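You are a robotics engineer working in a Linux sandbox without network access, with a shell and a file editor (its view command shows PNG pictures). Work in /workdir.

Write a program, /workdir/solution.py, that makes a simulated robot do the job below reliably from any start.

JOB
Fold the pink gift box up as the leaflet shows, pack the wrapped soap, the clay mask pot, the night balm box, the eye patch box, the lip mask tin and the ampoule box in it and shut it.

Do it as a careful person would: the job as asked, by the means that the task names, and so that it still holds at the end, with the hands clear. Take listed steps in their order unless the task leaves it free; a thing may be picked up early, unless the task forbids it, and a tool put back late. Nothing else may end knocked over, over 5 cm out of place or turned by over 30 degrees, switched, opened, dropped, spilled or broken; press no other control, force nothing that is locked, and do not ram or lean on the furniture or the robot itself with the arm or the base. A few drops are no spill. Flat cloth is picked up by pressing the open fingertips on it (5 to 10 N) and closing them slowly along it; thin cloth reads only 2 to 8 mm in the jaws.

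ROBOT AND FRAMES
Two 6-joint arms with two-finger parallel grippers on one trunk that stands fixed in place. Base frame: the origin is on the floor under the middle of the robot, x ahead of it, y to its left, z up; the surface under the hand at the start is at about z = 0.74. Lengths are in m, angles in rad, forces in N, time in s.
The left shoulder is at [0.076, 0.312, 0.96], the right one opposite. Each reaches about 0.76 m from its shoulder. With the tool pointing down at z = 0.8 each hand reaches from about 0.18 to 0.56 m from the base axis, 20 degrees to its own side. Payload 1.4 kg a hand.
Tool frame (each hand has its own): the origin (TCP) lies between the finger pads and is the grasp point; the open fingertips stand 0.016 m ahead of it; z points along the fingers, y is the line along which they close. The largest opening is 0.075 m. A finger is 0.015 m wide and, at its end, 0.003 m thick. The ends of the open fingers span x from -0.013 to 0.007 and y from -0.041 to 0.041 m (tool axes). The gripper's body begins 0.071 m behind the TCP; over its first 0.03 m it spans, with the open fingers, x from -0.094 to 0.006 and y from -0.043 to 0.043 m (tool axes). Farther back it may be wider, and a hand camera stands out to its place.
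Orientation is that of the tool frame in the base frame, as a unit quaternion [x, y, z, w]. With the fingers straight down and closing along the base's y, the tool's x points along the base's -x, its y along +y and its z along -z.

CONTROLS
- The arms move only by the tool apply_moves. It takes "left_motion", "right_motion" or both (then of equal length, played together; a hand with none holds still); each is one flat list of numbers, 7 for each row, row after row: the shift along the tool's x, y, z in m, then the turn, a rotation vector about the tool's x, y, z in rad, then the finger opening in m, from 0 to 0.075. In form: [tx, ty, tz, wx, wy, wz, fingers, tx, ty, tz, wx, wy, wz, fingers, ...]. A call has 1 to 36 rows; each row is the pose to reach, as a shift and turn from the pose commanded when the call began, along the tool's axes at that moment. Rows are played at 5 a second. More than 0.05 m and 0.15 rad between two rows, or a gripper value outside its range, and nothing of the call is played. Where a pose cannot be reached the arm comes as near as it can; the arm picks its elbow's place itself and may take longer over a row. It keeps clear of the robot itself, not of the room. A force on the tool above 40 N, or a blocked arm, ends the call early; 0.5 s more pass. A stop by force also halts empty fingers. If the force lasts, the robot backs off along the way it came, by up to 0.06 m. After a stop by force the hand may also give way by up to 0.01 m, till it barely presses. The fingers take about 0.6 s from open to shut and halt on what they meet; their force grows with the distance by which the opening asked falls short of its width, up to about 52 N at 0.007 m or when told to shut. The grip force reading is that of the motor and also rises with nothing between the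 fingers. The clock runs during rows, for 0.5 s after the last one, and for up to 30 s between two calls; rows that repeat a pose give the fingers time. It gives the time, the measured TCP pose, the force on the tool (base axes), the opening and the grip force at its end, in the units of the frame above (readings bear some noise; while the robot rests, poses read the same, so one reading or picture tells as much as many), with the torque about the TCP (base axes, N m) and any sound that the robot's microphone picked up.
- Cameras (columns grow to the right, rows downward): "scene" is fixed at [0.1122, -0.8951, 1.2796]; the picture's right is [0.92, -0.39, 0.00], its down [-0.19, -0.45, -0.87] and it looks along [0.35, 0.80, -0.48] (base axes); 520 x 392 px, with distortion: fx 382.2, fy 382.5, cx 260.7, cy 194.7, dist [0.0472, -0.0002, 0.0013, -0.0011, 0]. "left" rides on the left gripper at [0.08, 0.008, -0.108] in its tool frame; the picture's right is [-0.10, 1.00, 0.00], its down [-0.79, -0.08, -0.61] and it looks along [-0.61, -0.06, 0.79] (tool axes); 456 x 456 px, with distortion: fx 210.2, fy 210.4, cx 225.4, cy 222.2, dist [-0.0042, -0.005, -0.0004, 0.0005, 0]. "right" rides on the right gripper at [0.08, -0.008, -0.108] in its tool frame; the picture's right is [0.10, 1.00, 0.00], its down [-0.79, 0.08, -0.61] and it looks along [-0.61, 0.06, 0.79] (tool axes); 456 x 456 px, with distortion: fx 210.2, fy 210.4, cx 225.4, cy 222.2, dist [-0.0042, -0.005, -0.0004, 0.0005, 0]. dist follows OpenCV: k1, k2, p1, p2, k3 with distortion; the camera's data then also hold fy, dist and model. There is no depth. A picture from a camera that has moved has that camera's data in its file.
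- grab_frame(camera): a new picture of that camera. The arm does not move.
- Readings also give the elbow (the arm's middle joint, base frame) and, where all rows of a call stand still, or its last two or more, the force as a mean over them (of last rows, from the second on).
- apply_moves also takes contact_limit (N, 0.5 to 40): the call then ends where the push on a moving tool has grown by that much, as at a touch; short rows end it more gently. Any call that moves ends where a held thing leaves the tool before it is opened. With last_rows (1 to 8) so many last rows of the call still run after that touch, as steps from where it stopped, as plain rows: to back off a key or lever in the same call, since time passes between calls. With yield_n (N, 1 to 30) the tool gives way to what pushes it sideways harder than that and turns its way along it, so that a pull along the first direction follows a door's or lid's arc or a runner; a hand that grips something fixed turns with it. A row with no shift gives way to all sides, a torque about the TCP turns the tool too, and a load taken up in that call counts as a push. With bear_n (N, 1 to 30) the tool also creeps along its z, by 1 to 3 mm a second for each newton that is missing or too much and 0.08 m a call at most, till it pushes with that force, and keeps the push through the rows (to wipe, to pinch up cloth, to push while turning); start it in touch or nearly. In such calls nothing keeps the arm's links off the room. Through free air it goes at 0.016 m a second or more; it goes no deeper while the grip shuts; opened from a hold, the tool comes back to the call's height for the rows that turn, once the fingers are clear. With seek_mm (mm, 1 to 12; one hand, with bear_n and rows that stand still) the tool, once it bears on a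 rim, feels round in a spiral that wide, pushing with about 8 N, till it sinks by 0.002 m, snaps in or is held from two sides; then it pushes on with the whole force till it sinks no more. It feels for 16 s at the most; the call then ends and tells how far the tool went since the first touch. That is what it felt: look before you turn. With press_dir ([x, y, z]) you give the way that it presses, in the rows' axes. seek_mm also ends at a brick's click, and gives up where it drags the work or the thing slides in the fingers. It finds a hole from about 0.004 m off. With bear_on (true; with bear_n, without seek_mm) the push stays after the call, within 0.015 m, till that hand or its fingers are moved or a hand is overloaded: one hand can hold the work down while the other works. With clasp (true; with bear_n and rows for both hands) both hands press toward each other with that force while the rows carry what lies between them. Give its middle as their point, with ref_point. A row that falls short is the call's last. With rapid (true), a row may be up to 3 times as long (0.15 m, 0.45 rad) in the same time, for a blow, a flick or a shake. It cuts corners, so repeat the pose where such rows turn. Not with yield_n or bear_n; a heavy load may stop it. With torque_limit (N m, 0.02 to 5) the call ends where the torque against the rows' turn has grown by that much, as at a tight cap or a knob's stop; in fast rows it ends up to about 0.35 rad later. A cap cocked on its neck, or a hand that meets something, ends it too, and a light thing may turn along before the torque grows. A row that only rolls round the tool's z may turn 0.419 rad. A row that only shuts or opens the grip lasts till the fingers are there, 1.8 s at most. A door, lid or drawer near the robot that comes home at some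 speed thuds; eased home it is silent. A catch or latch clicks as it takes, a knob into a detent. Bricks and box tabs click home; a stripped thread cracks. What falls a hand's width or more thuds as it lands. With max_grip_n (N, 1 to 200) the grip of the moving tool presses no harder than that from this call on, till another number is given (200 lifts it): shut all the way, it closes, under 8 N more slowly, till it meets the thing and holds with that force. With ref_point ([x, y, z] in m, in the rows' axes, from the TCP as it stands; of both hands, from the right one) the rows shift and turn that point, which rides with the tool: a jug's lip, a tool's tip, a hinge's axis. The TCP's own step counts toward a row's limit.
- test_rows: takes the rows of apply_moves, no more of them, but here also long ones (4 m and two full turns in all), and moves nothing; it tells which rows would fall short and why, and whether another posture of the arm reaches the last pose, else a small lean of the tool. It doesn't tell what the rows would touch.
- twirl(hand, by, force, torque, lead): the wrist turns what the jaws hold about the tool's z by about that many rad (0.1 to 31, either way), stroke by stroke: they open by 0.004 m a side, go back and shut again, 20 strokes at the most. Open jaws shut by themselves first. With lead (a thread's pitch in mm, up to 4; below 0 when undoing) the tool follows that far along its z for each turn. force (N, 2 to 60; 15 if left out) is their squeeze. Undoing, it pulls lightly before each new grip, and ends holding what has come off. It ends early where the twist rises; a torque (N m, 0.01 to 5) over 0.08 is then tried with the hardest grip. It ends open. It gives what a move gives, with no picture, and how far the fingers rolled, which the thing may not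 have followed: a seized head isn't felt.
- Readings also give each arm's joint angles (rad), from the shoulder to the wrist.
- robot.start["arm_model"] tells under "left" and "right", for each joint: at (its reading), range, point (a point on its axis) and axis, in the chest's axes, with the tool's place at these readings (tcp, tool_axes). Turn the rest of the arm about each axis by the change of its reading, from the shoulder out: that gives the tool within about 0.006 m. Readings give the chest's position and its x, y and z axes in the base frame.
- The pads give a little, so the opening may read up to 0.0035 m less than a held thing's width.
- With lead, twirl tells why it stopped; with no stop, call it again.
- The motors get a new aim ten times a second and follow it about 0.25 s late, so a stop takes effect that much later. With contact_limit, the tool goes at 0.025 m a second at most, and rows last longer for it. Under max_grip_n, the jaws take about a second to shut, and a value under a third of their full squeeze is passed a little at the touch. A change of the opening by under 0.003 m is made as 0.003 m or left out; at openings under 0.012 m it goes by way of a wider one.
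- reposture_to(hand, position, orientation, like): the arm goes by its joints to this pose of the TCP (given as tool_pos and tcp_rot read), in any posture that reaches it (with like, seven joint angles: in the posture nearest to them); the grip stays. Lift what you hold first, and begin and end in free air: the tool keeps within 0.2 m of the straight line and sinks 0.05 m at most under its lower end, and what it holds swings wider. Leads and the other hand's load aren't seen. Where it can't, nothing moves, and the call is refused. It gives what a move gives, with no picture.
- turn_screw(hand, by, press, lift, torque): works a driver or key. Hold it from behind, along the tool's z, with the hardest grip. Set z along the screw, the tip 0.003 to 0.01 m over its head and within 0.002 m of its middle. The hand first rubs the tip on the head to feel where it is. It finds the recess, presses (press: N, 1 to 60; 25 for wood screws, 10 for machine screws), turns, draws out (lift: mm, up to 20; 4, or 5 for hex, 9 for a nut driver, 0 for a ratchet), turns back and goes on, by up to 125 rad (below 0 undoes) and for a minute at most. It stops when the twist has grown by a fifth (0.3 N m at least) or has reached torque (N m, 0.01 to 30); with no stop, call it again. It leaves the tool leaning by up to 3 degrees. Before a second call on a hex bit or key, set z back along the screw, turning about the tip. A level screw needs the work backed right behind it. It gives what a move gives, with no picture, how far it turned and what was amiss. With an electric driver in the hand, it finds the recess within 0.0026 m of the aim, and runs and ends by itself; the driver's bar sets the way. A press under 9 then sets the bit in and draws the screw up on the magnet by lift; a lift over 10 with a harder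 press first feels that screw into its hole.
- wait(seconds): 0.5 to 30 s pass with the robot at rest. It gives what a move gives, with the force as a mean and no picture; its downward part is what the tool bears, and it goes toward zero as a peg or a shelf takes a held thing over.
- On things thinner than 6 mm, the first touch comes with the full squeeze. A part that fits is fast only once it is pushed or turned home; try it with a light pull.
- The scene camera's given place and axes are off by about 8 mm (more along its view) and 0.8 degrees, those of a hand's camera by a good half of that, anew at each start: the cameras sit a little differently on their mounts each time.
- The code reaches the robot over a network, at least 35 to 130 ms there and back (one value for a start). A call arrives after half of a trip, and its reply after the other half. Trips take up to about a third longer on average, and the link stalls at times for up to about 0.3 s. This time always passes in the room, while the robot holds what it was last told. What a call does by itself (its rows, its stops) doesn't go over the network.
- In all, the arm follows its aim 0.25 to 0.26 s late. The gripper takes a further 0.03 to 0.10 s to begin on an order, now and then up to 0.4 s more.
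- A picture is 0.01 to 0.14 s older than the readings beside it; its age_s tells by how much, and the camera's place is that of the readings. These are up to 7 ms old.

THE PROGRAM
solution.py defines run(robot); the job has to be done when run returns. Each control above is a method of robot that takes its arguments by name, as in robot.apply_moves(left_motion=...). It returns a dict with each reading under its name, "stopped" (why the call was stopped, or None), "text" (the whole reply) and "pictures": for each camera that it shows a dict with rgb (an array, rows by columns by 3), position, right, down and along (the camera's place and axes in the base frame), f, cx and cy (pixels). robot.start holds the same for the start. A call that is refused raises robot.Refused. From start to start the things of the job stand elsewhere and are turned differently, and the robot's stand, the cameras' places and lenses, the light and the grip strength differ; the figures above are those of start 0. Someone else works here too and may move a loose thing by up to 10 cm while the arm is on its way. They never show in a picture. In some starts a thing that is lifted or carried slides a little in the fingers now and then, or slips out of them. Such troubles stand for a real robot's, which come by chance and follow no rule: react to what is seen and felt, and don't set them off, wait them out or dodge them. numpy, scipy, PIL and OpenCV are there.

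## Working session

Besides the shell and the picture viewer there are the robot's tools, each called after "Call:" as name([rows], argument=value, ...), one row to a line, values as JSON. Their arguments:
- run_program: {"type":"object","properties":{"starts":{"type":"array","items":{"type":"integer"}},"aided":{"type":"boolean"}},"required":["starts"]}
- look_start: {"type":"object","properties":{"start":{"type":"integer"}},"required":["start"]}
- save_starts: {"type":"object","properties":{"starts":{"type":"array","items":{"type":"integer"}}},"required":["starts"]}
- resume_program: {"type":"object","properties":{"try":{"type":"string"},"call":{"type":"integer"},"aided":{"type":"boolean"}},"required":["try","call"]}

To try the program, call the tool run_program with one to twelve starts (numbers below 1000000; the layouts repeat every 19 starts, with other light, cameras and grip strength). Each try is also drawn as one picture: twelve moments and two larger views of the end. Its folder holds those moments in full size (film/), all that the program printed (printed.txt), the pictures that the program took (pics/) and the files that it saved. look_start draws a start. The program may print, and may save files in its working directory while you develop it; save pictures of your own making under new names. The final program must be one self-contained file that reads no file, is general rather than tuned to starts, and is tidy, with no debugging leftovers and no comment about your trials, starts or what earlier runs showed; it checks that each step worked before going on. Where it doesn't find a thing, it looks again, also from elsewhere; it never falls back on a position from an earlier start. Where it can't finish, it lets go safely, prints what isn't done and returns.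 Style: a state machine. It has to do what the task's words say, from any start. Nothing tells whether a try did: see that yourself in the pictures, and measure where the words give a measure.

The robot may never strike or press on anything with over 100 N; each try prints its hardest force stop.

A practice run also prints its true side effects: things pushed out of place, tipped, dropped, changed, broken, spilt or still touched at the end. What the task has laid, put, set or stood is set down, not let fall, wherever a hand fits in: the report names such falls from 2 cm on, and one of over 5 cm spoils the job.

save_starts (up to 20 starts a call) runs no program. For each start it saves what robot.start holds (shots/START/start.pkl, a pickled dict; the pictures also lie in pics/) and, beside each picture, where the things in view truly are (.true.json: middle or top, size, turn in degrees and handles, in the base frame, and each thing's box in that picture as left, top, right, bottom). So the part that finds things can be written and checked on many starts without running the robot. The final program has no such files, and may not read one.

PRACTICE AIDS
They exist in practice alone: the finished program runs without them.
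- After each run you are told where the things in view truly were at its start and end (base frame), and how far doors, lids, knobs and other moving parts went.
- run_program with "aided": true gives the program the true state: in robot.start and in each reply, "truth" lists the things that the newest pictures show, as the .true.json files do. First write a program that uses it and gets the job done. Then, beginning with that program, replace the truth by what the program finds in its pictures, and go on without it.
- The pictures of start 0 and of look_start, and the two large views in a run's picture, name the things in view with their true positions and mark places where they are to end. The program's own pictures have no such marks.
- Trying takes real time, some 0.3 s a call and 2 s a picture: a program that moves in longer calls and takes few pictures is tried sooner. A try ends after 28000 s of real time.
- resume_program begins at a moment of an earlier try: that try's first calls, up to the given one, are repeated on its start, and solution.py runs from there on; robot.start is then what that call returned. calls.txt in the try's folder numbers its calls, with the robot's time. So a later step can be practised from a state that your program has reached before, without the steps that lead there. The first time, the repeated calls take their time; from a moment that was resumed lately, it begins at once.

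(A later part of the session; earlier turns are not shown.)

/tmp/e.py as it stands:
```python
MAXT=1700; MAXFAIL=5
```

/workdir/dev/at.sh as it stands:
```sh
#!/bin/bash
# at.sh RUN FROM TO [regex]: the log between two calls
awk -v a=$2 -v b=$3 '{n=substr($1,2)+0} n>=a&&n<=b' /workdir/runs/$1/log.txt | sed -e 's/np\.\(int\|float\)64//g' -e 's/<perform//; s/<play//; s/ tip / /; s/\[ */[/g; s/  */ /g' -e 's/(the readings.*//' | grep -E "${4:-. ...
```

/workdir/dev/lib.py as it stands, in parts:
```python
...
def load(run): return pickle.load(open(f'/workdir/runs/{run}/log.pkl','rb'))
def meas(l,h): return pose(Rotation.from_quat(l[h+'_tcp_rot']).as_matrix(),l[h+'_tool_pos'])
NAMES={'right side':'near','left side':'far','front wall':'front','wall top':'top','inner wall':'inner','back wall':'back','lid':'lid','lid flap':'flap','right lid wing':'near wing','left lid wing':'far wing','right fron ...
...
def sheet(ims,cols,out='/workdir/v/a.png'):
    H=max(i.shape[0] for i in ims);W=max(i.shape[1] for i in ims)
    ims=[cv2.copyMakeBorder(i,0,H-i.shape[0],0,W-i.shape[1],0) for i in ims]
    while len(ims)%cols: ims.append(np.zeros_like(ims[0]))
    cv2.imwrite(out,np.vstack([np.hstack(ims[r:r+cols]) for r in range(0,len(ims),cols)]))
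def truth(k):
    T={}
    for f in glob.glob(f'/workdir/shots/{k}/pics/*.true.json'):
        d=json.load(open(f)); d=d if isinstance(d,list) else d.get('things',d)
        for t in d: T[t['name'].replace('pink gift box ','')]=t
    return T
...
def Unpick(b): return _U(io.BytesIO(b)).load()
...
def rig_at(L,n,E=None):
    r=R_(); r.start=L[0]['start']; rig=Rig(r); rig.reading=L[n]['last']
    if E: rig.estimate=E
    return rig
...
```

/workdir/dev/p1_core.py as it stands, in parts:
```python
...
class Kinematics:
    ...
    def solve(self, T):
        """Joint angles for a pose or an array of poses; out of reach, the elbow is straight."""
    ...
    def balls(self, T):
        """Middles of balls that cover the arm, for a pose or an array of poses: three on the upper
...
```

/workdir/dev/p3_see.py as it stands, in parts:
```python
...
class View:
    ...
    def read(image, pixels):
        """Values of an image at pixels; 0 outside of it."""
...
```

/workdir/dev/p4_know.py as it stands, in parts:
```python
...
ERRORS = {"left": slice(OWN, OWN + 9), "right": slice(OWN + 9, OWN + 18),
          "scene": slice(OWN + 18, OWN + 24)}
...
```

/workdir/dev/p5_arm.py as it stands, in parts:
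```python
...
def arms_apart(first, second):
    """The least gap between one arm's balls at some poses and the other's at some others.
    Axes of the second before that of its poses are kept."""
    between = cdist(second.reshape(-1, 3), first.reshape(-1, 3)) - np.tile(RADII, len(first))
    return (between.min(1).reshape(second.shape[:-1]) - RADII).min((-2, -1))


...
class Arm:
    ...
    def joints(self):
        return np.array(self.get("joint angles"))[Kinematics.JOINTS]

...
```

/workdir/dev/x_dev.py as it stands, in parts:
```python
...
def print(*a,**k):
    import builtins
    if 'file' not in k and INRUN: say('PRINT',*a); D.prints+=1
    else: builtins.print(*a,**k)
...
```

```bash
cd /workdir; for r in "164 167" "192 195" "392 396" "416 422" "433 451"; do W=170 dev/at.sh 072_start8 $r | grep -v -E "LOOK|TURN|PRINT|let_go"; done; python3 - <<'E'
exec(open('/workdir/dev/lib.py').read())
L=load('072_start8')
for n in (165,166,193,194,394,395,420,421):
    l=L[n]['last']; print(n,l['left_joint angles'],l['left_elbow'],meas(l,'left')[:3,2].round(2),meas(l,'left')[:3,0].round(2))
print(L[166]['last']['stopped'])
E
```

```text
#164 STROKE Scoop ['near'] (-1, 15, 0)
#165 travel<fly l [497 -103 32] err [-16 28 -49] w 0.0 g 41 F [-7 6 1] [569 -296 0 y2 t0] near=19 nfe=1
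#166 touch<bear l [492 -100 13] err [-21 31 0] w 0.0 g 0 F [4 0 10] [569 -296 0 y2 t0] near=19 nfe=1
#166 STOP stopped in row 3 (left hand): the force on the tool passed its limit at 48 N 
#192 STROKE Scoop ['near'] (-1, 7, 0)
#193 travel<fly l [526 -129 74] err [-4 5 -8] w 0.0 g 39 F [-7 5 1] [544 -301 0 y5 t0] near=19
#194 touch<bear l [522 -128 21] err [-7 6 8] w 0.0 g 0 F [5 -5 2] [544 -301 0 y5 t0] near=19
#194 STOP stopped in row 3 (left hand): the force on the tool passed its limit at 40 N 
#392 STROKE Scoop ['far'] (1, 7, 0)
#393 travel<fly l [358 -112 80] err [-2 6 -1] w 0.0 g 38 F [-2 3 2] [421 -273 0 y22 t0] near=89 far=27 nfe=-15 fbe=1
#394 touch<bear l [354 -107 16] err [-6 12 3] w 0.0 g 39 F [-14 13 30] [421 -273 0 y22 t0] near=89 far=27 nfe=-15 fbe=1
#395 settle<touch l [355 -109 18] err [-5 10 6] w 0.0 g 0 F [-5 0 10] [421 -273 0 y22 t0] near=89 far=27 nfe=-15 fbe=1
#395 STOP stopped in row 2 (left hand): the force on the tool passed its limit at 48 N 
#416 STROKE Scoop ['far'] (-1, 7, 0)
#417 travel<fly l [350 -107 74] err [-2 5 -7] w 0.0 g 41 F [-5 4 1] [398 -270 0 y16 t0] near=84 nfe=-15 nbe=-16
#418 touch<bear l [344 -102 12] err [-8 10 0] w 0.0 g 41 F [-1 9 19] [398 -270 0 y16 t0] near=84 nfe=-15 nbe=-16
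#419 settle<touch l [344 -103 11] err [-8 9 -1] w 0.0 g 41 F [-5 19 25] [398 -270 0 y16 t0] near=84 nfe=-15 nbe=-16
#420 settle<touch l [344 -104 10] err [-8 8 -2] w 0.0 g 41 F [-4 22 29] [398 -270 0 y16 t0] near=84 nfe=-15 nbe=-16
#421 touch<bear l [345 -107 14] err [-7 5 12] w 0.0 g 0 F [2 0 7] [398 -270 0 y16 t0] near=84 nfe=-15 nbe=-16
#421 STOP stopped in row 2 (left hand): the force on the tool passed its limit at 43 N 
#433 STROKE Scoop ['far'] (-1, 7, 0)
#434 travel<fly r [262 -379 201] err [2 1 1] w 74.9 g 0 F [4 -1 1] [398 -270 0 y16 t0] near=84 nfe=-15 nbe=-16
#435 travel<fly l [303 -125 77] err [-2 0 -5] w 0.0 g 41 F [-3 8 0] [398 -270 0 y16 t0] near=84 far=27 nfe=-15 nbe=-16
#436 touch<bear l [303 -121 12] err [-2 3 -1] w 0.0 g 41 F [0 0 0] [398 -270 0 y16 t0] near=84 far=27 nfe=-15 nbe=-16
#437 settle<touch l [305 -125 11] err [1 0 -1] w 0.0 g 41 F [-4 8 2] [398 -270 0 y16 t0] near=84 far=27 nfe=-15 nbe=-16
#438 touch<bear l [305 -124 1] err [0 1 -1] w 0.0 g 41 F [-2 4 3] [396 -270 15 y16 t15] near=84 far=27 nfe=-15 nbe=-16
#439 touch<bear l [305 -124 0] err [0 1 0] w 0.0 g 41 F [0 -1 3] [395 -270 17 y17 t17] near=84 far=27 nfe=-15 nbe=-16
#440 touch<bear l [305 -124 -3] err [0 1 -1] w 0.0 g 41 F [0 2 3] [390 -272 20 y16 t22] near=84 far=27 nfe=-15 nbe=-16
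#441 touch<bear l [304 -123 -4] err [0 2 -1] w 0.0 g 41 F [-1 1 3] [339 -286 0 y-2 t25] near=84 far=27 nfe=-15
#442 touch<bear l [304 -123 -8] err [0 2 -2] w 0.0 g 41 F [-3 8 2] [147 -271 -602 y-24 t14] 
#442 SOUND thud, thud
#443 touch<bear l [304 -123 -9] err [0 2 -1] w 0.0 g 41 F [0 0 2] [147 -271 -602 y-24 t13] 
#444 touch<bear l [304 -123 -12] err [0 2 -2] w 0.0 g 41 F [-4 7 2] [147 -271 -602 y-24 t13] 
#445 bear<pin l [291 -118 -29] err [2 2 0] w 0.0 g 42 F [-1 1 3] [147 -271 -602 y-24 t13] 
#446 bear<pin l [290 -117 -33] err [2 2 -5] w 0.0 g 41 F [-2 5 2] [147 -270 -602 y-24 t13] 
#447 bear<pin l [291 -118 -35] err [2 2 -6] w 0.0 g 41 F [-1 1 2] [147 -270 -602 y-24 t13] 
#448 bear<pin l [291 -118 -38] err [2 2 -9] w 0.0 g 40 F [-1 2 1] [147 -270 -602 y-24 t13] 
#449 travel<join r [510 -238 92] err [0 1 1] w 74.9 g 0 F [-6 -1 0] [147 -270 -602 y-24 t13] 
#451 GLANCE BAD False 0.00 at 0.397 -0.270 16 err [249.7 1.9 39.7] near 82/84? far 26/27? nfe -14/-15? nbe -14/-16? 0.3s
165 [0.686, 1.124, 0.0, 0.927, 0.705, 1.616, 1.405] [0.2599, 0.1357, 1.0738] [ 0.32 -0.2  -0.93] [-0.73 -0.68 -0.1 ]
166 [0.661, 1.115, 0.0, 1.044, 0.581, 1.531, 1.403] [0.263, 0.142, 1.076] [ 0.28 -0.27 -0.92] [-0.74 -0.67 -0.03]
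193 [0.756, 1.03, 0.0, 1.037, 0.546, 1.384, -1.88] [0.2391, 0.131, 1.096] [ 0.23 -0.48 -0.85] [ 0.9   0.44 -0.  ]
194 [0.757, 1.11, 0.0, 1.093, 0.424, 1.381, -1.885] [0.246, 0.1239, 1.077] [ 0.22 -0.47 -0.85] [ 0.9   0.43 -0.  ]
394 [0.997, 0.709, 0.0, 1.918, -0.014, 1.478, -1.724] [0.1641, 0.139, 1.16] [ 0.19 -0.47 -0.86] [ 0.92  0.38 -0.  ]
395 [1.0, 0.709, 0.0, 1.908, -0.005, 1.484, -1.721] [0.1638, 0.1379, 1.1599] [ 0.2  -0.47 -0.86] [0.92 0.39 0.  ]
420 [0.764, 0.843, 0.0, 1.665, 0.23, 1.251, 1.112] [0.217, 0.15, 1.136] [ 0.05 -0.49 -0.87] [-0.96 -0.25  0.09]
421 [0.761, 0.841, 0.0, 1.663, 0.223, 1.23, 1.112] [0.217, 0.15, 1.136] [ 0.05 -0.5  -0.86] [-0.96 -0.25  0.1 ]
stopped in row 3 (left hand): the force on the tool passed its limit at 48 N (the readings are from after the stop); the commanded pose is now the measured one
```

```bash
cd /workdir; ls runs/072_start8 runs/072_start8/film; python3 - <<'E'
exec(open('/workdir/dev/lib.py').read())
L=load('072_start8')
t=L[165]['last']['text']; print([x for x in t.split('\n') if ':' not in x[:22] or 'row' in x])
print(L[166]['aim']['left'].round(3))
import cv2
fs=sorted(glob.glob('/workdir/runs/072_start8/film/*'))
ims=[L[n]['pics']['scene']['rgb'][...,::-1].copy() for n in (233,278) if 'scene' in L[n]['pics']]
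sheet([cv2.resize(i,None,fx=1.5,fy=1.5,interpolation=cv2.INTER_CUBIC) for i in ims],2)
E
```

```text
runs/072_start8:
calls.txt
film
film.png
log.pkl
log.txt
pics
printed.txt
solution.py

runs/072_start8/film:
00_0s.png
01_53s.png
02_108s.png
03_189s.png
04_323s.png
05_397s.png
06_484s.png
07_570s.png
08_690s.png
09_721s.png
10_751s.png
11_773s.png
["left joints allow a turn about the tool's z of: [0.873, -0.524]"]
[[-0.74  -0.558  0.376  0.507]
 [-0.673  0.613 -0.413 -0.125]
 [-0.    -0.559 -0.829  0.835]
 [ 0.     0.     0.     1.   ]]
```

View /workdir/v/a.png

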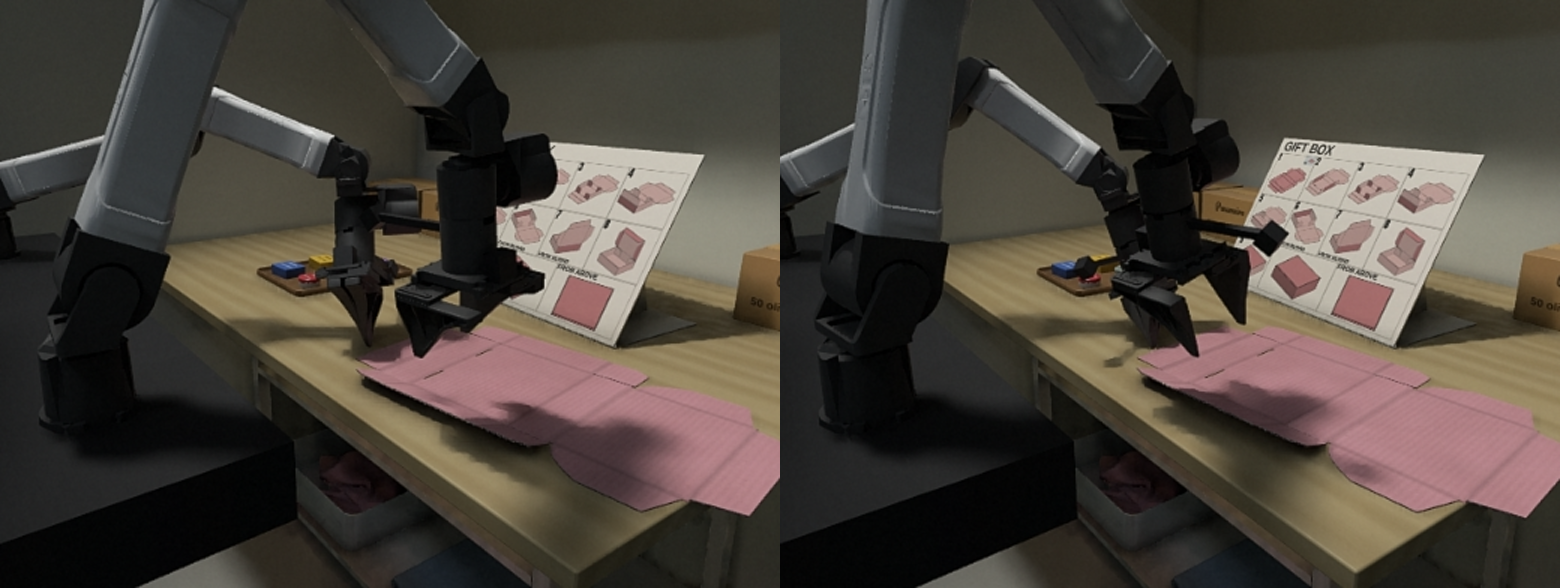

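```bash
cd /workdir; python3 - <<'E'
exec(open('/workdir/dev/lib.py').read())
L=load('072_start8')
rig=rig_at(L,165)
print(L[165]['last']['text'][-520:])
k=rig.left.kin
print(k.solve(L[166]['aim']['left']), rig.left.joints()); print(k.range.T)
print('gap',arms_apart(k.balls([meas(L[165]['last'],'left')]),rig.right.kin.balls([meas(L[165]['last'],'right')])), arms_apart(k.balls([L[166]['aim']['left']]),rig.right.kin.balls([meas(L[165]['last'],'right')])))
print(L[165]['last']['right_tool_pos'],L[164]['last']['right_tool_pos'],L[165]['last']['right_force'])
E=Unpick(L[164]['state']).rig.estimate
print(E.mean[ERRORS['left']],np.sqrt(np.diag(E.cov))[ERRORS['left']])
print(E.mean[ERRORS['right']],np.sqrt(np.diag(E.cov))[ERRORS['right']])
E
sed -n 163,168p runs/072_start8/calls.txt | cut -c1-300
```

```text
 1.405]
left_elbow: [0.2599, 0.1357, 1.0738]
right_tool_pos: [0.5556, -0.3129, 0.9029]
right_tcp_rot: [0.862, 0.506, 0.022, 0.015]
right_force: [-4.7, 0.9, -1.1]
right_ft_torque: [0.01, -0.02, 0.05]
right_gripper_width: 0.0745
right_grip_force: 0.0
right_joint angles: [-0.108, 0.813, 0.0, 0.997, 1.278, 1.569, 1.97]
right_elbow: [0.27, -0.3229, 1.141]
left joints allow a turn about the tool's z of: [0.873, -0.524]
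chest position: [-0.0001, 0.0001, 0.96]
chest axes: [[1.0, 0.0, 0.0], [0.0, 1.0, 0.0], [0.0, 0.0, 1.0]]
[0.664 1.017 1.053 0.485 1.477 1.431] [0.686 1.124 0.927 0.705 1.616 1.405]
[[-2.583 -1.536  0.035 -1.536  0.035 -2.059]
 [ 3.019  2.059  3.054  1.536  3.107  2.059]]
gap 0.10248652253745019 0.10715710205584553
[0.5556, -0.3129, 0.9029] [0.5556, -0.3127, 0.9027] [-4.7, 0.9, -1.1]
163 229.9 s grab_frame
164 230.1 s grab_frame
165 234.5 s apply_moves
166 235.8 s apply_moves
167 237.3 s apply_moves
168 238.5 s apply_movesTraceback (most recent call last):
  File "<stdin>", line 9, in <module>
KeyError: 'state'
```

```bash
cd /workdir; F='s/near[= ][0-9/?]* //; s/far[= ][0-9/?]* //; s/front[= ][0-9/?]* //; s/top[= ][0-9/?]* //; s/inner[= ][0-9/?]* //; s/[nf][fb]e[= ][0-9/?]* *//g'; for r in "690 728" "757 770" "822 882"; do W=260 dev/at.sh 072_start0 $r | grep -v -E "TURN|PRINT|let_go|rise|touch|travel|lift_off|withdraw" | sed -e "$F" | cut -c1-130; echo; done
```

```text
#690 LOOK good True 0.51 at 0.409 -0.128 -16 err [-0.4 -0.8 -0.5] fw 3/1? 0.9s
#690 SLIDE by 60 0 0 haul
#692 pin<haul l [316 -101 33] err [0 0 0] w 40.0 g 0 F [0 0 2] [410 -125 0 y-16 t0] 
#693 pin<haul l [316 -103 32] err [0 -2 -1] w 1.6 g 22 F [3 -5 4] [411 -125 1 y-16 t1] 
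#694 haul<slide l [377 -104 33] err [1 -3 -2] w 1.6 g 23 F [-6 6 0] [471 -125 2 y-16 t1] 
#695 settle<haul l [377 -102 33] err [0 -2 -2] w 1.6 g 23 F [6 -6 0] [470 -124 1 y-16 t1] 
#696 unpin<haul l [376 -100 32] err [0 0 -3] w 39.5 g 0 F [-2 3 0] [470 -124 0 y-16 t0] 
#697 unpin<haul l [380 -103 94] err [3 -3 -6] w 39.5 g 0 F [0 -1 -1] [470 -124 0 y-16 t0] 
#701 LOOK good True 0.50 at 0.471 -0.129 -16 err [1.5 -2.8 -0.3] fw 3/1? 0.2s
#701 STROKE Claw ['near wing'] (1, 8, 40, 1.15)
#704 GLANCE good True 0.53 at 0.470 -0.126 -16 err [0.4 -0.4 -0.2] fw 3/1 0.1s
#704 STROKE Claw ['near wing'] (1, 8, 40, 1.15)
#711 press r [307 -299 0] err [16 15 10] w 74.9 g 0 F [-2 -1 22] [470 -124 0 y-16 t0] fw=1 
#712 bite r [307 -299 -1] err [16 15 10] w 66.3 g 12 F [-3 1 21] [470 -124 0 y-16 t0] nw=1 fw=1 
#713 press r [306 -299 3] err [19 16 11] w 66.0 g 10 F [0 3 22] [470 -124 0 y-16 t0] nw=9 fw=1 
#714 press r [325 -305 17] err [-9 18 26] w 43.9 g 0 F [1 3 15] [469 -125 0 y-16 t0] fw=1 
#715 press r [314 -300 29] err [-6 10 15] w 74.4 g 0 F [2 -1 12] [469 -125 0 y-16 t0] fw=1 
#716 play r [296 -295 81] err [-6 2 0] w 74.9 g 0 F [2 -1 0] [469 -125 0 y-16 t0] fw=1 
#720 LOOK good True 0.57 at 0.469 -0.127 -16 err [0.2 0.1 -0.2] nw 4/0 fw 4/1 0.3s
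#720 STROKE Claw ['near wing'] (1, 8, 40, 1.15)
#723 GLANCE good True 0.57 at 0.469 -0.128 -16 err [0.4 -0.6 -0.2] nw 4/0 fw 4/1 0.1s
#723 STROKE Claw ['near wing'] (1, 8, 40, 1.15)

#757 unpin<haul r [423 -202 97] err [7 1 -3] w 39.5 g 0 F [0 0 -2] [338 -251 0 y32 t0] fw=1 
#760 LOOK good True 0.55 at 0.337 -0.252 31 err [-2.4 0.6 -0.5] nw 10/11? fw 4/1? 0.2s
#760 STROKE Pinch ['near wing'] (1, -15, 136)
#763 GLANCE good True 0.55 at 0.337 -0.254 31 err [-1.7 -1.6 -0.6] nw 9/11 fw 3/1 0.1s
#763 STROKE Pinch ['near wing'] (1, -15, 136)
#764 play r [331 -501 41] err [-3 0 0] w 43.7 g 0 F [0 -1 3] [338 -251 0 y32 t0] nw=11 fw=1 
#765 settle r [333 -502 42] err [0 0 0] w 43.7 g 0 F [-3 3 2] [338 -251 0 y32 t0] nw=11 fw=1 
#766 play r [339 -500 17] err [-1 1 0] w 43.7 g 0 F [-2 2 2] [338 -251 0 y32 t0] nw=11 fw=1 
#767 play r [334 -504 6] err [0 0 2] w 11.7 g 0 F [1 1 4] [339 -249 0 y32 t0] nw=8 fw=1 
#768 play r [337 -503 7] err [3 1 3] w 5.5 g 12 F [0 -1 1] [337 -249 0 y33 t0] nw=8 fw=1 
#769 play r [395 -469 34] err [3 0 0] w 0.0 g 40 F [2 0 1] [351 -242 0 y36 t0] nw=40 fw=1 
#769 STOP stopped in row 26 (right hand): the held thing left the tool; the commanded pose is now the measured one

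#823 GLANCE good True 0.59 at 0.373 -0.166 10 err [-1.9 -1.4 -0. ] nw 40/40 fw 3/1 0.1s
#823 STROKE Pinch ['near wing'] (-1, 15, 136)
#824 play r [289 -391 35] err [-4 2 0] w 43.7 g 0 F [1 0 2] [375 -163 0 y10 t0] nw=40 fw=1 
#825 settle r [294 -393 36] err [1 0 0] w 43.7 g 0 F [-3 0 1] [375 -163 0 y10 t0] nw=40 fw=1 
#826 play r [293 -395 9] err [-1 1 0] w 43.7 g 0 F [-1 1 2] [375 -163 0 y10 t0] nw=40 fw=1 
#827 play r [300 -402 14] err [14 -5 4] w 12.5 g 5 F [3 2 5] [372 -171 0 y10 t0] nw=65 fw=1 
#828 play r [300 -404 14] err [14 -7 5] w 1.8 g 13 F [4 0 4] [363 -175 0 y9 t0] nw=86 fw=1 
#829 play r [342 -390 20] err [6 -2 -2] w 1.3 g 30 F [-4 -1 1] [398 -164 5 y8 t2] lid=-2 flap=1 nw=132 fw=1 
#830 play r [311 -395 27] err [-8 -4 0] w 1.3 g 30 F [3 1 -2] [371 -166 7 y9 t3] back=-1 lid=-3 flap=1 nw=89 fw=1 
#831 play r [319 -394 27] err [0 -3 0] w 40.3 g 0 F [4 0 -2] [377 -165 0 y10 t0] flap=1 nw=68 fw=1 
#832 play r [325 -395 66] err [6 -3 -1] w 40.3 g 0 F [0 0 -2] [379 -165 0 y11 t0] flap=1 nw=68 fw=1 
#836 LOOK good True 0.59 at 0.377 -0.167 10 err [-2.3 0.3 -0.7] nw 69/68 fw 3/1 0.7s
#836 STROKE Clamp ['near wing'] (-1, 0)
#839 GLANCE good True 0.53 at 0.377 -0.168 10 err [-2.6 -1.5 -0.9] nw 70/68 fw 3/1 0.1s
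#839 STROKE Clamp ['near wing'] (-1, 0)
#840 play r [314 -389 18] err [-6 3 1] w 74.9 g 0 F [0 1 1] [379 -165 0 y11 t0] flap=1 nw=68 fw=1 
#845 bear r [331 -389 5] err [5 -8 5] w 74.9 g 0 F [0 2 17] [379 -165 0 y11 t0] flap=1 nw=68 fw=1 
#846 bear r [331 -389 5] err [6 -7 5] w 74.9 g 0 F [0 0 13] [379 -165 0 y11 t0] flap=1 nw=68 fw=1 
#847 play r [337 -383 1] err [-14 -7 7] w 22.1 g 4 F [-2 1 20] [379 -163 0 y11 t0] flap=1 nw=99 fw=1 
#848 play r [325 -386 15] err [-10 -5 9] w 74.6 g 0 F [3 2 10] [392 -162 0 y11 t0] flap=1 nw=69 fw=1 
#850 play r [316 -394 85] err [-5 -2 -1] w 74.9 g 0 F [3 1 1] [392 -162 0 y11 t0] flap=1 nw=69 fw=1 
#853 LOOK good True 0.58 at 0.390 -0.164 11 err [-2. -0.5 0.2] nw 70/69 fw 3/1 0.7s
#853 STROKE Clamp ['near wing'] (-1, 0)
#856 GLANCE good True 0.53 at 0.390 -0.165 11 err [-2.3 -0.9 0.1] nw 71/69 fw 3/1 0.1s
#856 STROKE Clamp ['near wing'] (-1, 0)
#857 play r [331 -387 17] err [-6 2 0] w 74.9 g 0 F [0 0 2] [392 -162 0 y11 t0] flap=1 nw=69 fw=1 
#863 bear r [347 -386 5] err [5 -7 5] w 74.6 g 0 F [1 0 16] [392 -162 0 y11 t0] flap=1 nw=69 fw=1 
#864 play r [349 -383 1] err [-17 -10 8] w 22.1 g 4 F [-1 1 20] [392 -163 0 y11 t0] flap=1 nw=128 fw=1 
#865 play r [340 -385 15] err [-12 -7 9] w 74.6 g 0 F [3 1 10] [405 -160 0 y11 t0] flap=1 nw=74 fw=1 
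#867 play r [332 -391 85] err [-6 -2 -1] w 74.9 g 0 F [3 0 -1] [405 -160 0 y11 t0] flap=1 nw=74 fw=1 
#870 LOOK good True 0.58 at 0.404 -0.163 11 err [-1.5 -0.7 -0.2] nw 75/74 fw 3/1 0.6s
#870 STROKE Clamp ['near wing'] (-1, 0)
#873 GLANCE good True 0.53 at 0.403 -0.163 11 err [-2.1 -0.7 -0.3] nw 76/74 fw 3/1 0.1s
#873 STROKE Clamp ['near wing'] (-1, 0)
#874 play r [344 -386 19] err [-5 2 2] w 74.9 g 0 F [-1 0 2] [405 -160 0 y11 t0] flap=1 nw=74 fw=1 
#879 bear r [360 -384 4] err [7 -8 5] w 74.6 g 0 F [0 0 17] [405 -160 0 y11 t0] flap=1 nw=74 fw=1 
#880 bear r [360 -384 5] err [7 -8 5] w 74.9 g 0 F [2 1 13] [405 -160 0 y11 t0] flap=1 nw=74 fw=1 
#881 play r [361 -380 2] err [-18 -9 9] w 21.3 g 2 F [-1 2 6] [405 -159 0 y11 t0] flap=1 nw=98 fw=1 
#881 STOP stopped in row 23 (right hand): the held thing left the tool; the commanded pose is now the measured one
```

```bash
cd /workdir; F='s/near[= ][0-9/?]* //; s/far[= ][0-9/?]* //; s/front[= ][0-9/?]* //; s/top[= ][0-9/?]* //; s/inner[= ][0-9/?]* //; s/[nf][fb]e[= ][0-9/?]* *//g'; for r in "1027 1112"; do W=260 dev/at.sh 072_start0 $r | grep -v -E "TURN|let_go|rise|touch|lift_off|withdraw|fly" | sed -e "$F" | cut -c1-150; echo; done
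```

```text
#1027 LOOK good True 0.53 at 0.415 -0.152 9 err [1.8 -1.3 -0.3] flap 45/46 nw 94/92 fw 96/94 0.8s
#1027 STROKE Hoist ['back', 'lid'] ('near wing', 0, 72)
#1036 bear<pin l [361 -139 -2] err [0 -27 22] w 0.0 g 40 F [-3 4 19] [413 -150 0 y9 t0] 
#1037 travel<join r [360 -401 92] err [-1 2 -4] w 40.0 g 0 F [4 -1 -1] [413 -150 0 y9 t0] nw=92 
#1039 GLANCE good True 0.46 at 0.413 -0.153 9 err [-0.4 -0.7 -0.1] flap 47/46 nw 94/92 fw 97/94? 0.1s
#1039 STROKE Hoist ['back', 'lid'] ('near wing', 0, 72)
#1040 play r [359 -401 55] err [-1 2 -1] w 40.0 g 0 F [0 0 2] [413 -150 0 y9 t0] flap=46 nw=92 
#1041 settle r [360 -403 55] err [0 1 -1] w 40.0 g 0 F [-4 1 0] [413 -150 0 y9 t0] flap=46 nw=92 
#1042 play r [361 -402 25] err [1 1 0] w 40.0 g 0 F [0 -1 2] [413 -150 0 y9 t0] flap=46 nw=92 
#1043 play r [360 -403 25] err [0 0 -1] w 1.8 g 8 F [0 0 3] [413 -150 0 y9 t0] flap=46 nw=94 
#1044 play r [338 -264 162] err [0 -1 -4] w 2.3 g 5 F [-2 -1 -7] [413 -150 0 y9 t0] back=70 lid=-2 flap=46 nw=92 
#1045 play r [351 -346 128] err [0 1 -1] w 2.1 g 2 F [1 1 1] [413 -150 0 y9 t0] back=37 lid=2 flap=46 nw=93 
#1046 play r [351 -347 126] err [0 0 -2] w 16.1 g 0 F [-4 0 0] [413 -150 0 y9 t0] back=20 lid=-1 flap=46 nw=92 
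#1047 play r [361 -346 174] err [6 0 -4] w 16.1 g 0 F [1 1 -3] [413 -150 0 y9 t0] back=20 nw=92 
#1049 unpin l [364 -143 74] err [2 -4 -4] w 0.0 g 40 F [0 -1 -3] [413 -150 0 y9 t0] back=20 flap=46 nw=92 
#1054 LOOK good True 0.48 at 0.414 -0.150 9 err [0.7 1.7 -0.1] back 23/20 lid -6/-1 flap 47/46? nw 93/92 fw 95/94? 1.1s
#1054 STROKE Shut ['back', 'lid'] (1, -15)
#1059 GLANCE good True 0.44 at 0.414 -0.149 9 err [0.5 3.2 -0.2] back 23/20 lid -6/-1 flap 47/46 nw 93/92 fw 95/94 0.2s
#1059 STROKE Shut ['back', 'lid'] (1, -15)
#1060 play r [453 -417 36] err [-2 0 -4] w 0.0 g 40 F [4 -3 -1] [413 -150 0 y9 t0] back=20 lid=-1 flap=46 nw=92 fw=94 
#1061 settle r [456 -418 38] err [1 -2 -3] w 0.0 g 40 F [-2 1 -3] [413 -150 0 y9 t0] back=20 lid=-1 flap=46 nw=92 fw=94 
#1062 settle r [457 -418 39] err [1 -1 -1] w 0.0 g 40 F [5 -3 -2] [413 -150 0 y9 t0] back=20 lid=-1 flap=46 nw=92 fw=94 
#1063 play r [412 -144 146] err [-1 1 7] w 0.0 g 40 F [-1 -1 3] [384 -33 17 y-2 t13] back=57 lid=5 flap=46 nw=92 fw=94 
#1064 play r [423 -199 64] err [0 -1 1] w 60.3 g 0 F [4 -2 -2] [381 -31 14 y-3 t11] back=43 lid=3 flap=46 nw=92 fw=94 
#1065 travel<join l [400 -58 151] err [-1 3 0] w 0.0 g 33 F [-4 2 0] [381 -31 14 y-3 t11] back=43 lid=3 flap=46 fw=94 
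#1067 GLANCE BAD False 0.00 at 0.414 -0.149 9 err [32.5 -115.8 11.8] back 89/43 lid 58/3 flap 47/46 nw 93/92? fw 95/94 0.4s
#1067 PRINT shut the lid: the box isn't where it was
#1077 LOOK BAD False 0.06 at 0.414 -0.149 9 err [42.5 -125.8 16.8] back 71/22 lid 71/-1 flap 29/46 nw 93/92 fw 95/94 2.3s
#1082 LOOK BAD False 0.07 at 0.414 -0.149 9 err [42.5 -125.8 16.8] back 71/22 lid 14/-1 flap 95/46 nw 93/92 fw 95/94 1.9s
#1087 LOOK good True 0.42 at 0.376 -0.023 -8 err [5. 0.3 -0.4] back 21/22 flap 43/46 nw 94/92 fw 96/94 1.8s
#1087 SLIDE by 0 -45 0 haul
#1089 pin<haul r [283 -6 41] err [1 3 8] w 40.0 g 0 F [0 0 3] [371 -21 0 y-8 t0] back=22 
#1090 settle<pin r [282 -7 35] err [0 1 2] w 40.0 g 0 F [0 0 3] [371 -21 0 y-8 t0] back=22 
#1091 pin<haul r [283 -7 34] err [1 1 1] w 1.6 g 22 F [-1 -1 2] [378 -23 0 y-9 t0] back=22 
#1092 haul<slide r [282 -52 33] err [1 2 -1] w 1.6 g 22 F [1 5 2] [378 -67 0 y-9 t0] back=22 
#1093 unpin<haul r [282 -52 33] err [1 2 -1] w 39.5 g 0 F [0 0 -1] [378 -67 0 y-9 t0] back=22 
#1094 unpin<haul r [286 -49 94] err [4 5 -6] w 39.5 g 0 F [0 0 -2] [378 -67 0 y-9 t0] back=22 nw=92 
#1097 LOOK good True 0.41 at 0.379 -0.070 -9 err [1.2 -0.8 -0.1] back 21/22? flap 43/46? nw 94/92? fw 96/94? 0.2s
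#1097 STROKE Shut ['back', 'lid'] (1, 0)
#1102 GLANCE good True 0.40 at 0.379 -0.069 -9 err [1. -0.2 -0.2] back 22/22 flap 42/46 nw 94/92 fw 96/94 0.1s
#1102 STROKE Shut ['back', 'lid'] (1, 0)
#1103 play r [334 -333 49] err [-1 2 3] w 0.0 g 40 F [1 -1 2] [378 -67 0 y-9 t0] back=22 lid=-1 flap=46 nw=92 fw=94 
#1104 settle r [336 -334 45] err [0 1 -1] w 0.0 g 41 F [-3 2 2] [378 -67 0 y-9 t0] back=22 lid=-1 flap=46 nw=92 fw=94 
#1105 play r [376 -69 146] err [-3 -2 5] w 0.0 g 40 F [-3 -2 2] [384 -17 47 y-8 t40] back=60 flap=46 nw=92 fw=94 
#1106 play r [373 -122 61] err [1 -3 -2] w 59.8 g 0 F [0 -1 -2] [391 -11 13 y-10 t10] back=68 lid=1 nw=92 fw=94 
#1107 travel<join l [394 18 150] err [-1 0 -1] w 0.0 g 38 F [-6 2 -1] [391 -11 14 y-10 t11] back=68 lid=1 nw=92 fw=94 
#1109 GLANCE BAD False 0.17 at 0.379 -0.069 -9 err [-12. -56.2 0.8] back 89/68 lid 58/1 flap 42/46? nw 94/92 fw 96/94 0.2s
#1109 PRINT shut the lid: the box isn't where it was
#1112 END Enough('time')
#1112 FIN t=1702 [391 -10 17 y-10 t13] back=72 nw=92 fw=94 
```

```bash
cd /workdir; cat /tmp/dry.py; python3 - <<'E'
exec(open('/workdir/dev/lib.py').read())
T=truth(8)
for k,v in T.items():
    if k not in NAMES: print(k,{a:b for a,b in v.items() if a not in('name','box')})
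E
```

```text
exec(open('/workdir/dev/lib.py').read())
PREP=pickle.load(open('/tmp/prep.pkl','rb'))
def dry(k):
    r=R_(); r.start=start(k); job=Job(r); rig=job.rig; E=rig.estimate; out=[]; t0=time.time()
    pic,T,b=PREP[k]; v=View(pic); v.pose=T; E.place(Box(*b),0.001); rig.room=Room(v,rig.box)
    def slide(goal): out.append('>%.0f,%.0f,%.0f'%(goal[0]*100,goal[1]*100,np.degrees(goal[2]))); E.mean[:3]=goal
    rig.slide=slide
    def setf(**f):
        for n,a in f.items(): E.mean[SLOT[n]]=np.radians(a)
    def perform(rig,plan,kinds,pins=None,aids=None,arms=None):
        t=time.time(); strokes={kind:plan(rig.model,*kind) for kind in kinds}
        ways=[Way(arm,s.poses(),kinds[kind],kind=kind,elbow=s.elbow) for kind,s in strokes.items() for arm in arms or rig.arms.values()]
        team=rig.station(ways,[g for g in (pins,aids) if g is not None],strokes[ways[0].kind].footing)
        s=strokes[ways[0].kind]; n=type(s).__name__; t=time.time()-t; slow='(%.0fs)'%t if t>8 else ''
        if not team: out.append('NO-'+n+slow); return False
        c=sum(w.cost for w in team); g=''
        if len(team)>1: g='/%.0f'%(1000*min(arms_apart(team[0].arm.kin.balls(rig.place@team[0].poses[h.beside]),h.arm.kin.balls(rig.place@h.poses[h.own])) for h in team[1:]))
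        out.append(n[:2]+(team[0].arm.hand[0] if arms is None else '')+'%.0f'%c+g+slow); name=list(s.outcomes[0][0])[0]
        f={'Claw':{name:20},'Scoop':{name:90},'Fork':{name:79},'Squeeze':{name:94},'Lift':dict(front=31,inner=66,top=6),'Tuck':dict(front=90,top=86,inner=94),'Pinch':{name:48 if name=='flap' else 70},'Clamp':{name:93},'Hoist':dict(back=22),'Shut':dict(back=88,lid=92)}[n]
        setf(**f); return True
    globals()['perform']=perform
    for _,state,most in Job.STATES[1:]:
        if state=='pack': continue
        try:
            while not getattr(job,state)(): pass
        except Trouble as e: out.append('TROUBLE'); break
        out.append('|')
    print(k,'%.0f,%.0f,%.0f'%(b[0]*100,b[1]*100,np.degrees(b[2])),' '.join(out),'%.0fs'%(time.time()-t0),flush=True)
for k in eval(sys.argv[1]): dry(k)
pink gift box {'centre': [0.49, -0.119, 0.741], 'size': [0.192, 0.149, 0.002], 'yaw': 157.0, 'tilt': 0, 'foot_top_z': [0.74, 0.742]}
wrapped soap {'centre': [0.626, 0.322, 0.755], 'size': [0.06, 0.042, 0.022], 'yaw': -97.0, 'tilt': 0, 'foot_top_z': [0.744, 0.766]}
inside {'top': [0.49, -0.12, 0.742], 'size': [0.166, 0.116], 'yaw': 157.0}
clay mask pot {'centre': [0.624, 0.232, 0.755], 'size': [0.046, 0.046, 0.022], 'yaw': -80.0, 'tilt': 0, 'foot_top_z': [0.744, 0.766]}
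night balm box {'centre': [0.704, 0.23, 0.755], 'size': [0.046, 0.046, 0.022], 'yaw': -98.0, 'tilt': 0, 'foot_top_z': [0.744, 0.766]}
eye patch box {'centre': [0.546, 0.324, 0.754], 'size': [0.056, 0.044, 0.02], 'yaw': -88.0, 'tilt': 0, 'foot_top_z': [0.744, 0.764]}
lip mask tin {'centre': [0.544, 0.234, 0.753], 'size': [0.042, 0.042, 0.018], 'yaw': -101.0, 'tilt': 0, 'foot_top_z': [0.744, 0.762]}
ampoule box {'centre': [0.706, 0.32, 0.753], 'size': [0.06, 0.034, 0.018], 'yaw': -89.0, 'tilt': 0, 'foot_top_z': [0.744, 0.762]}
```

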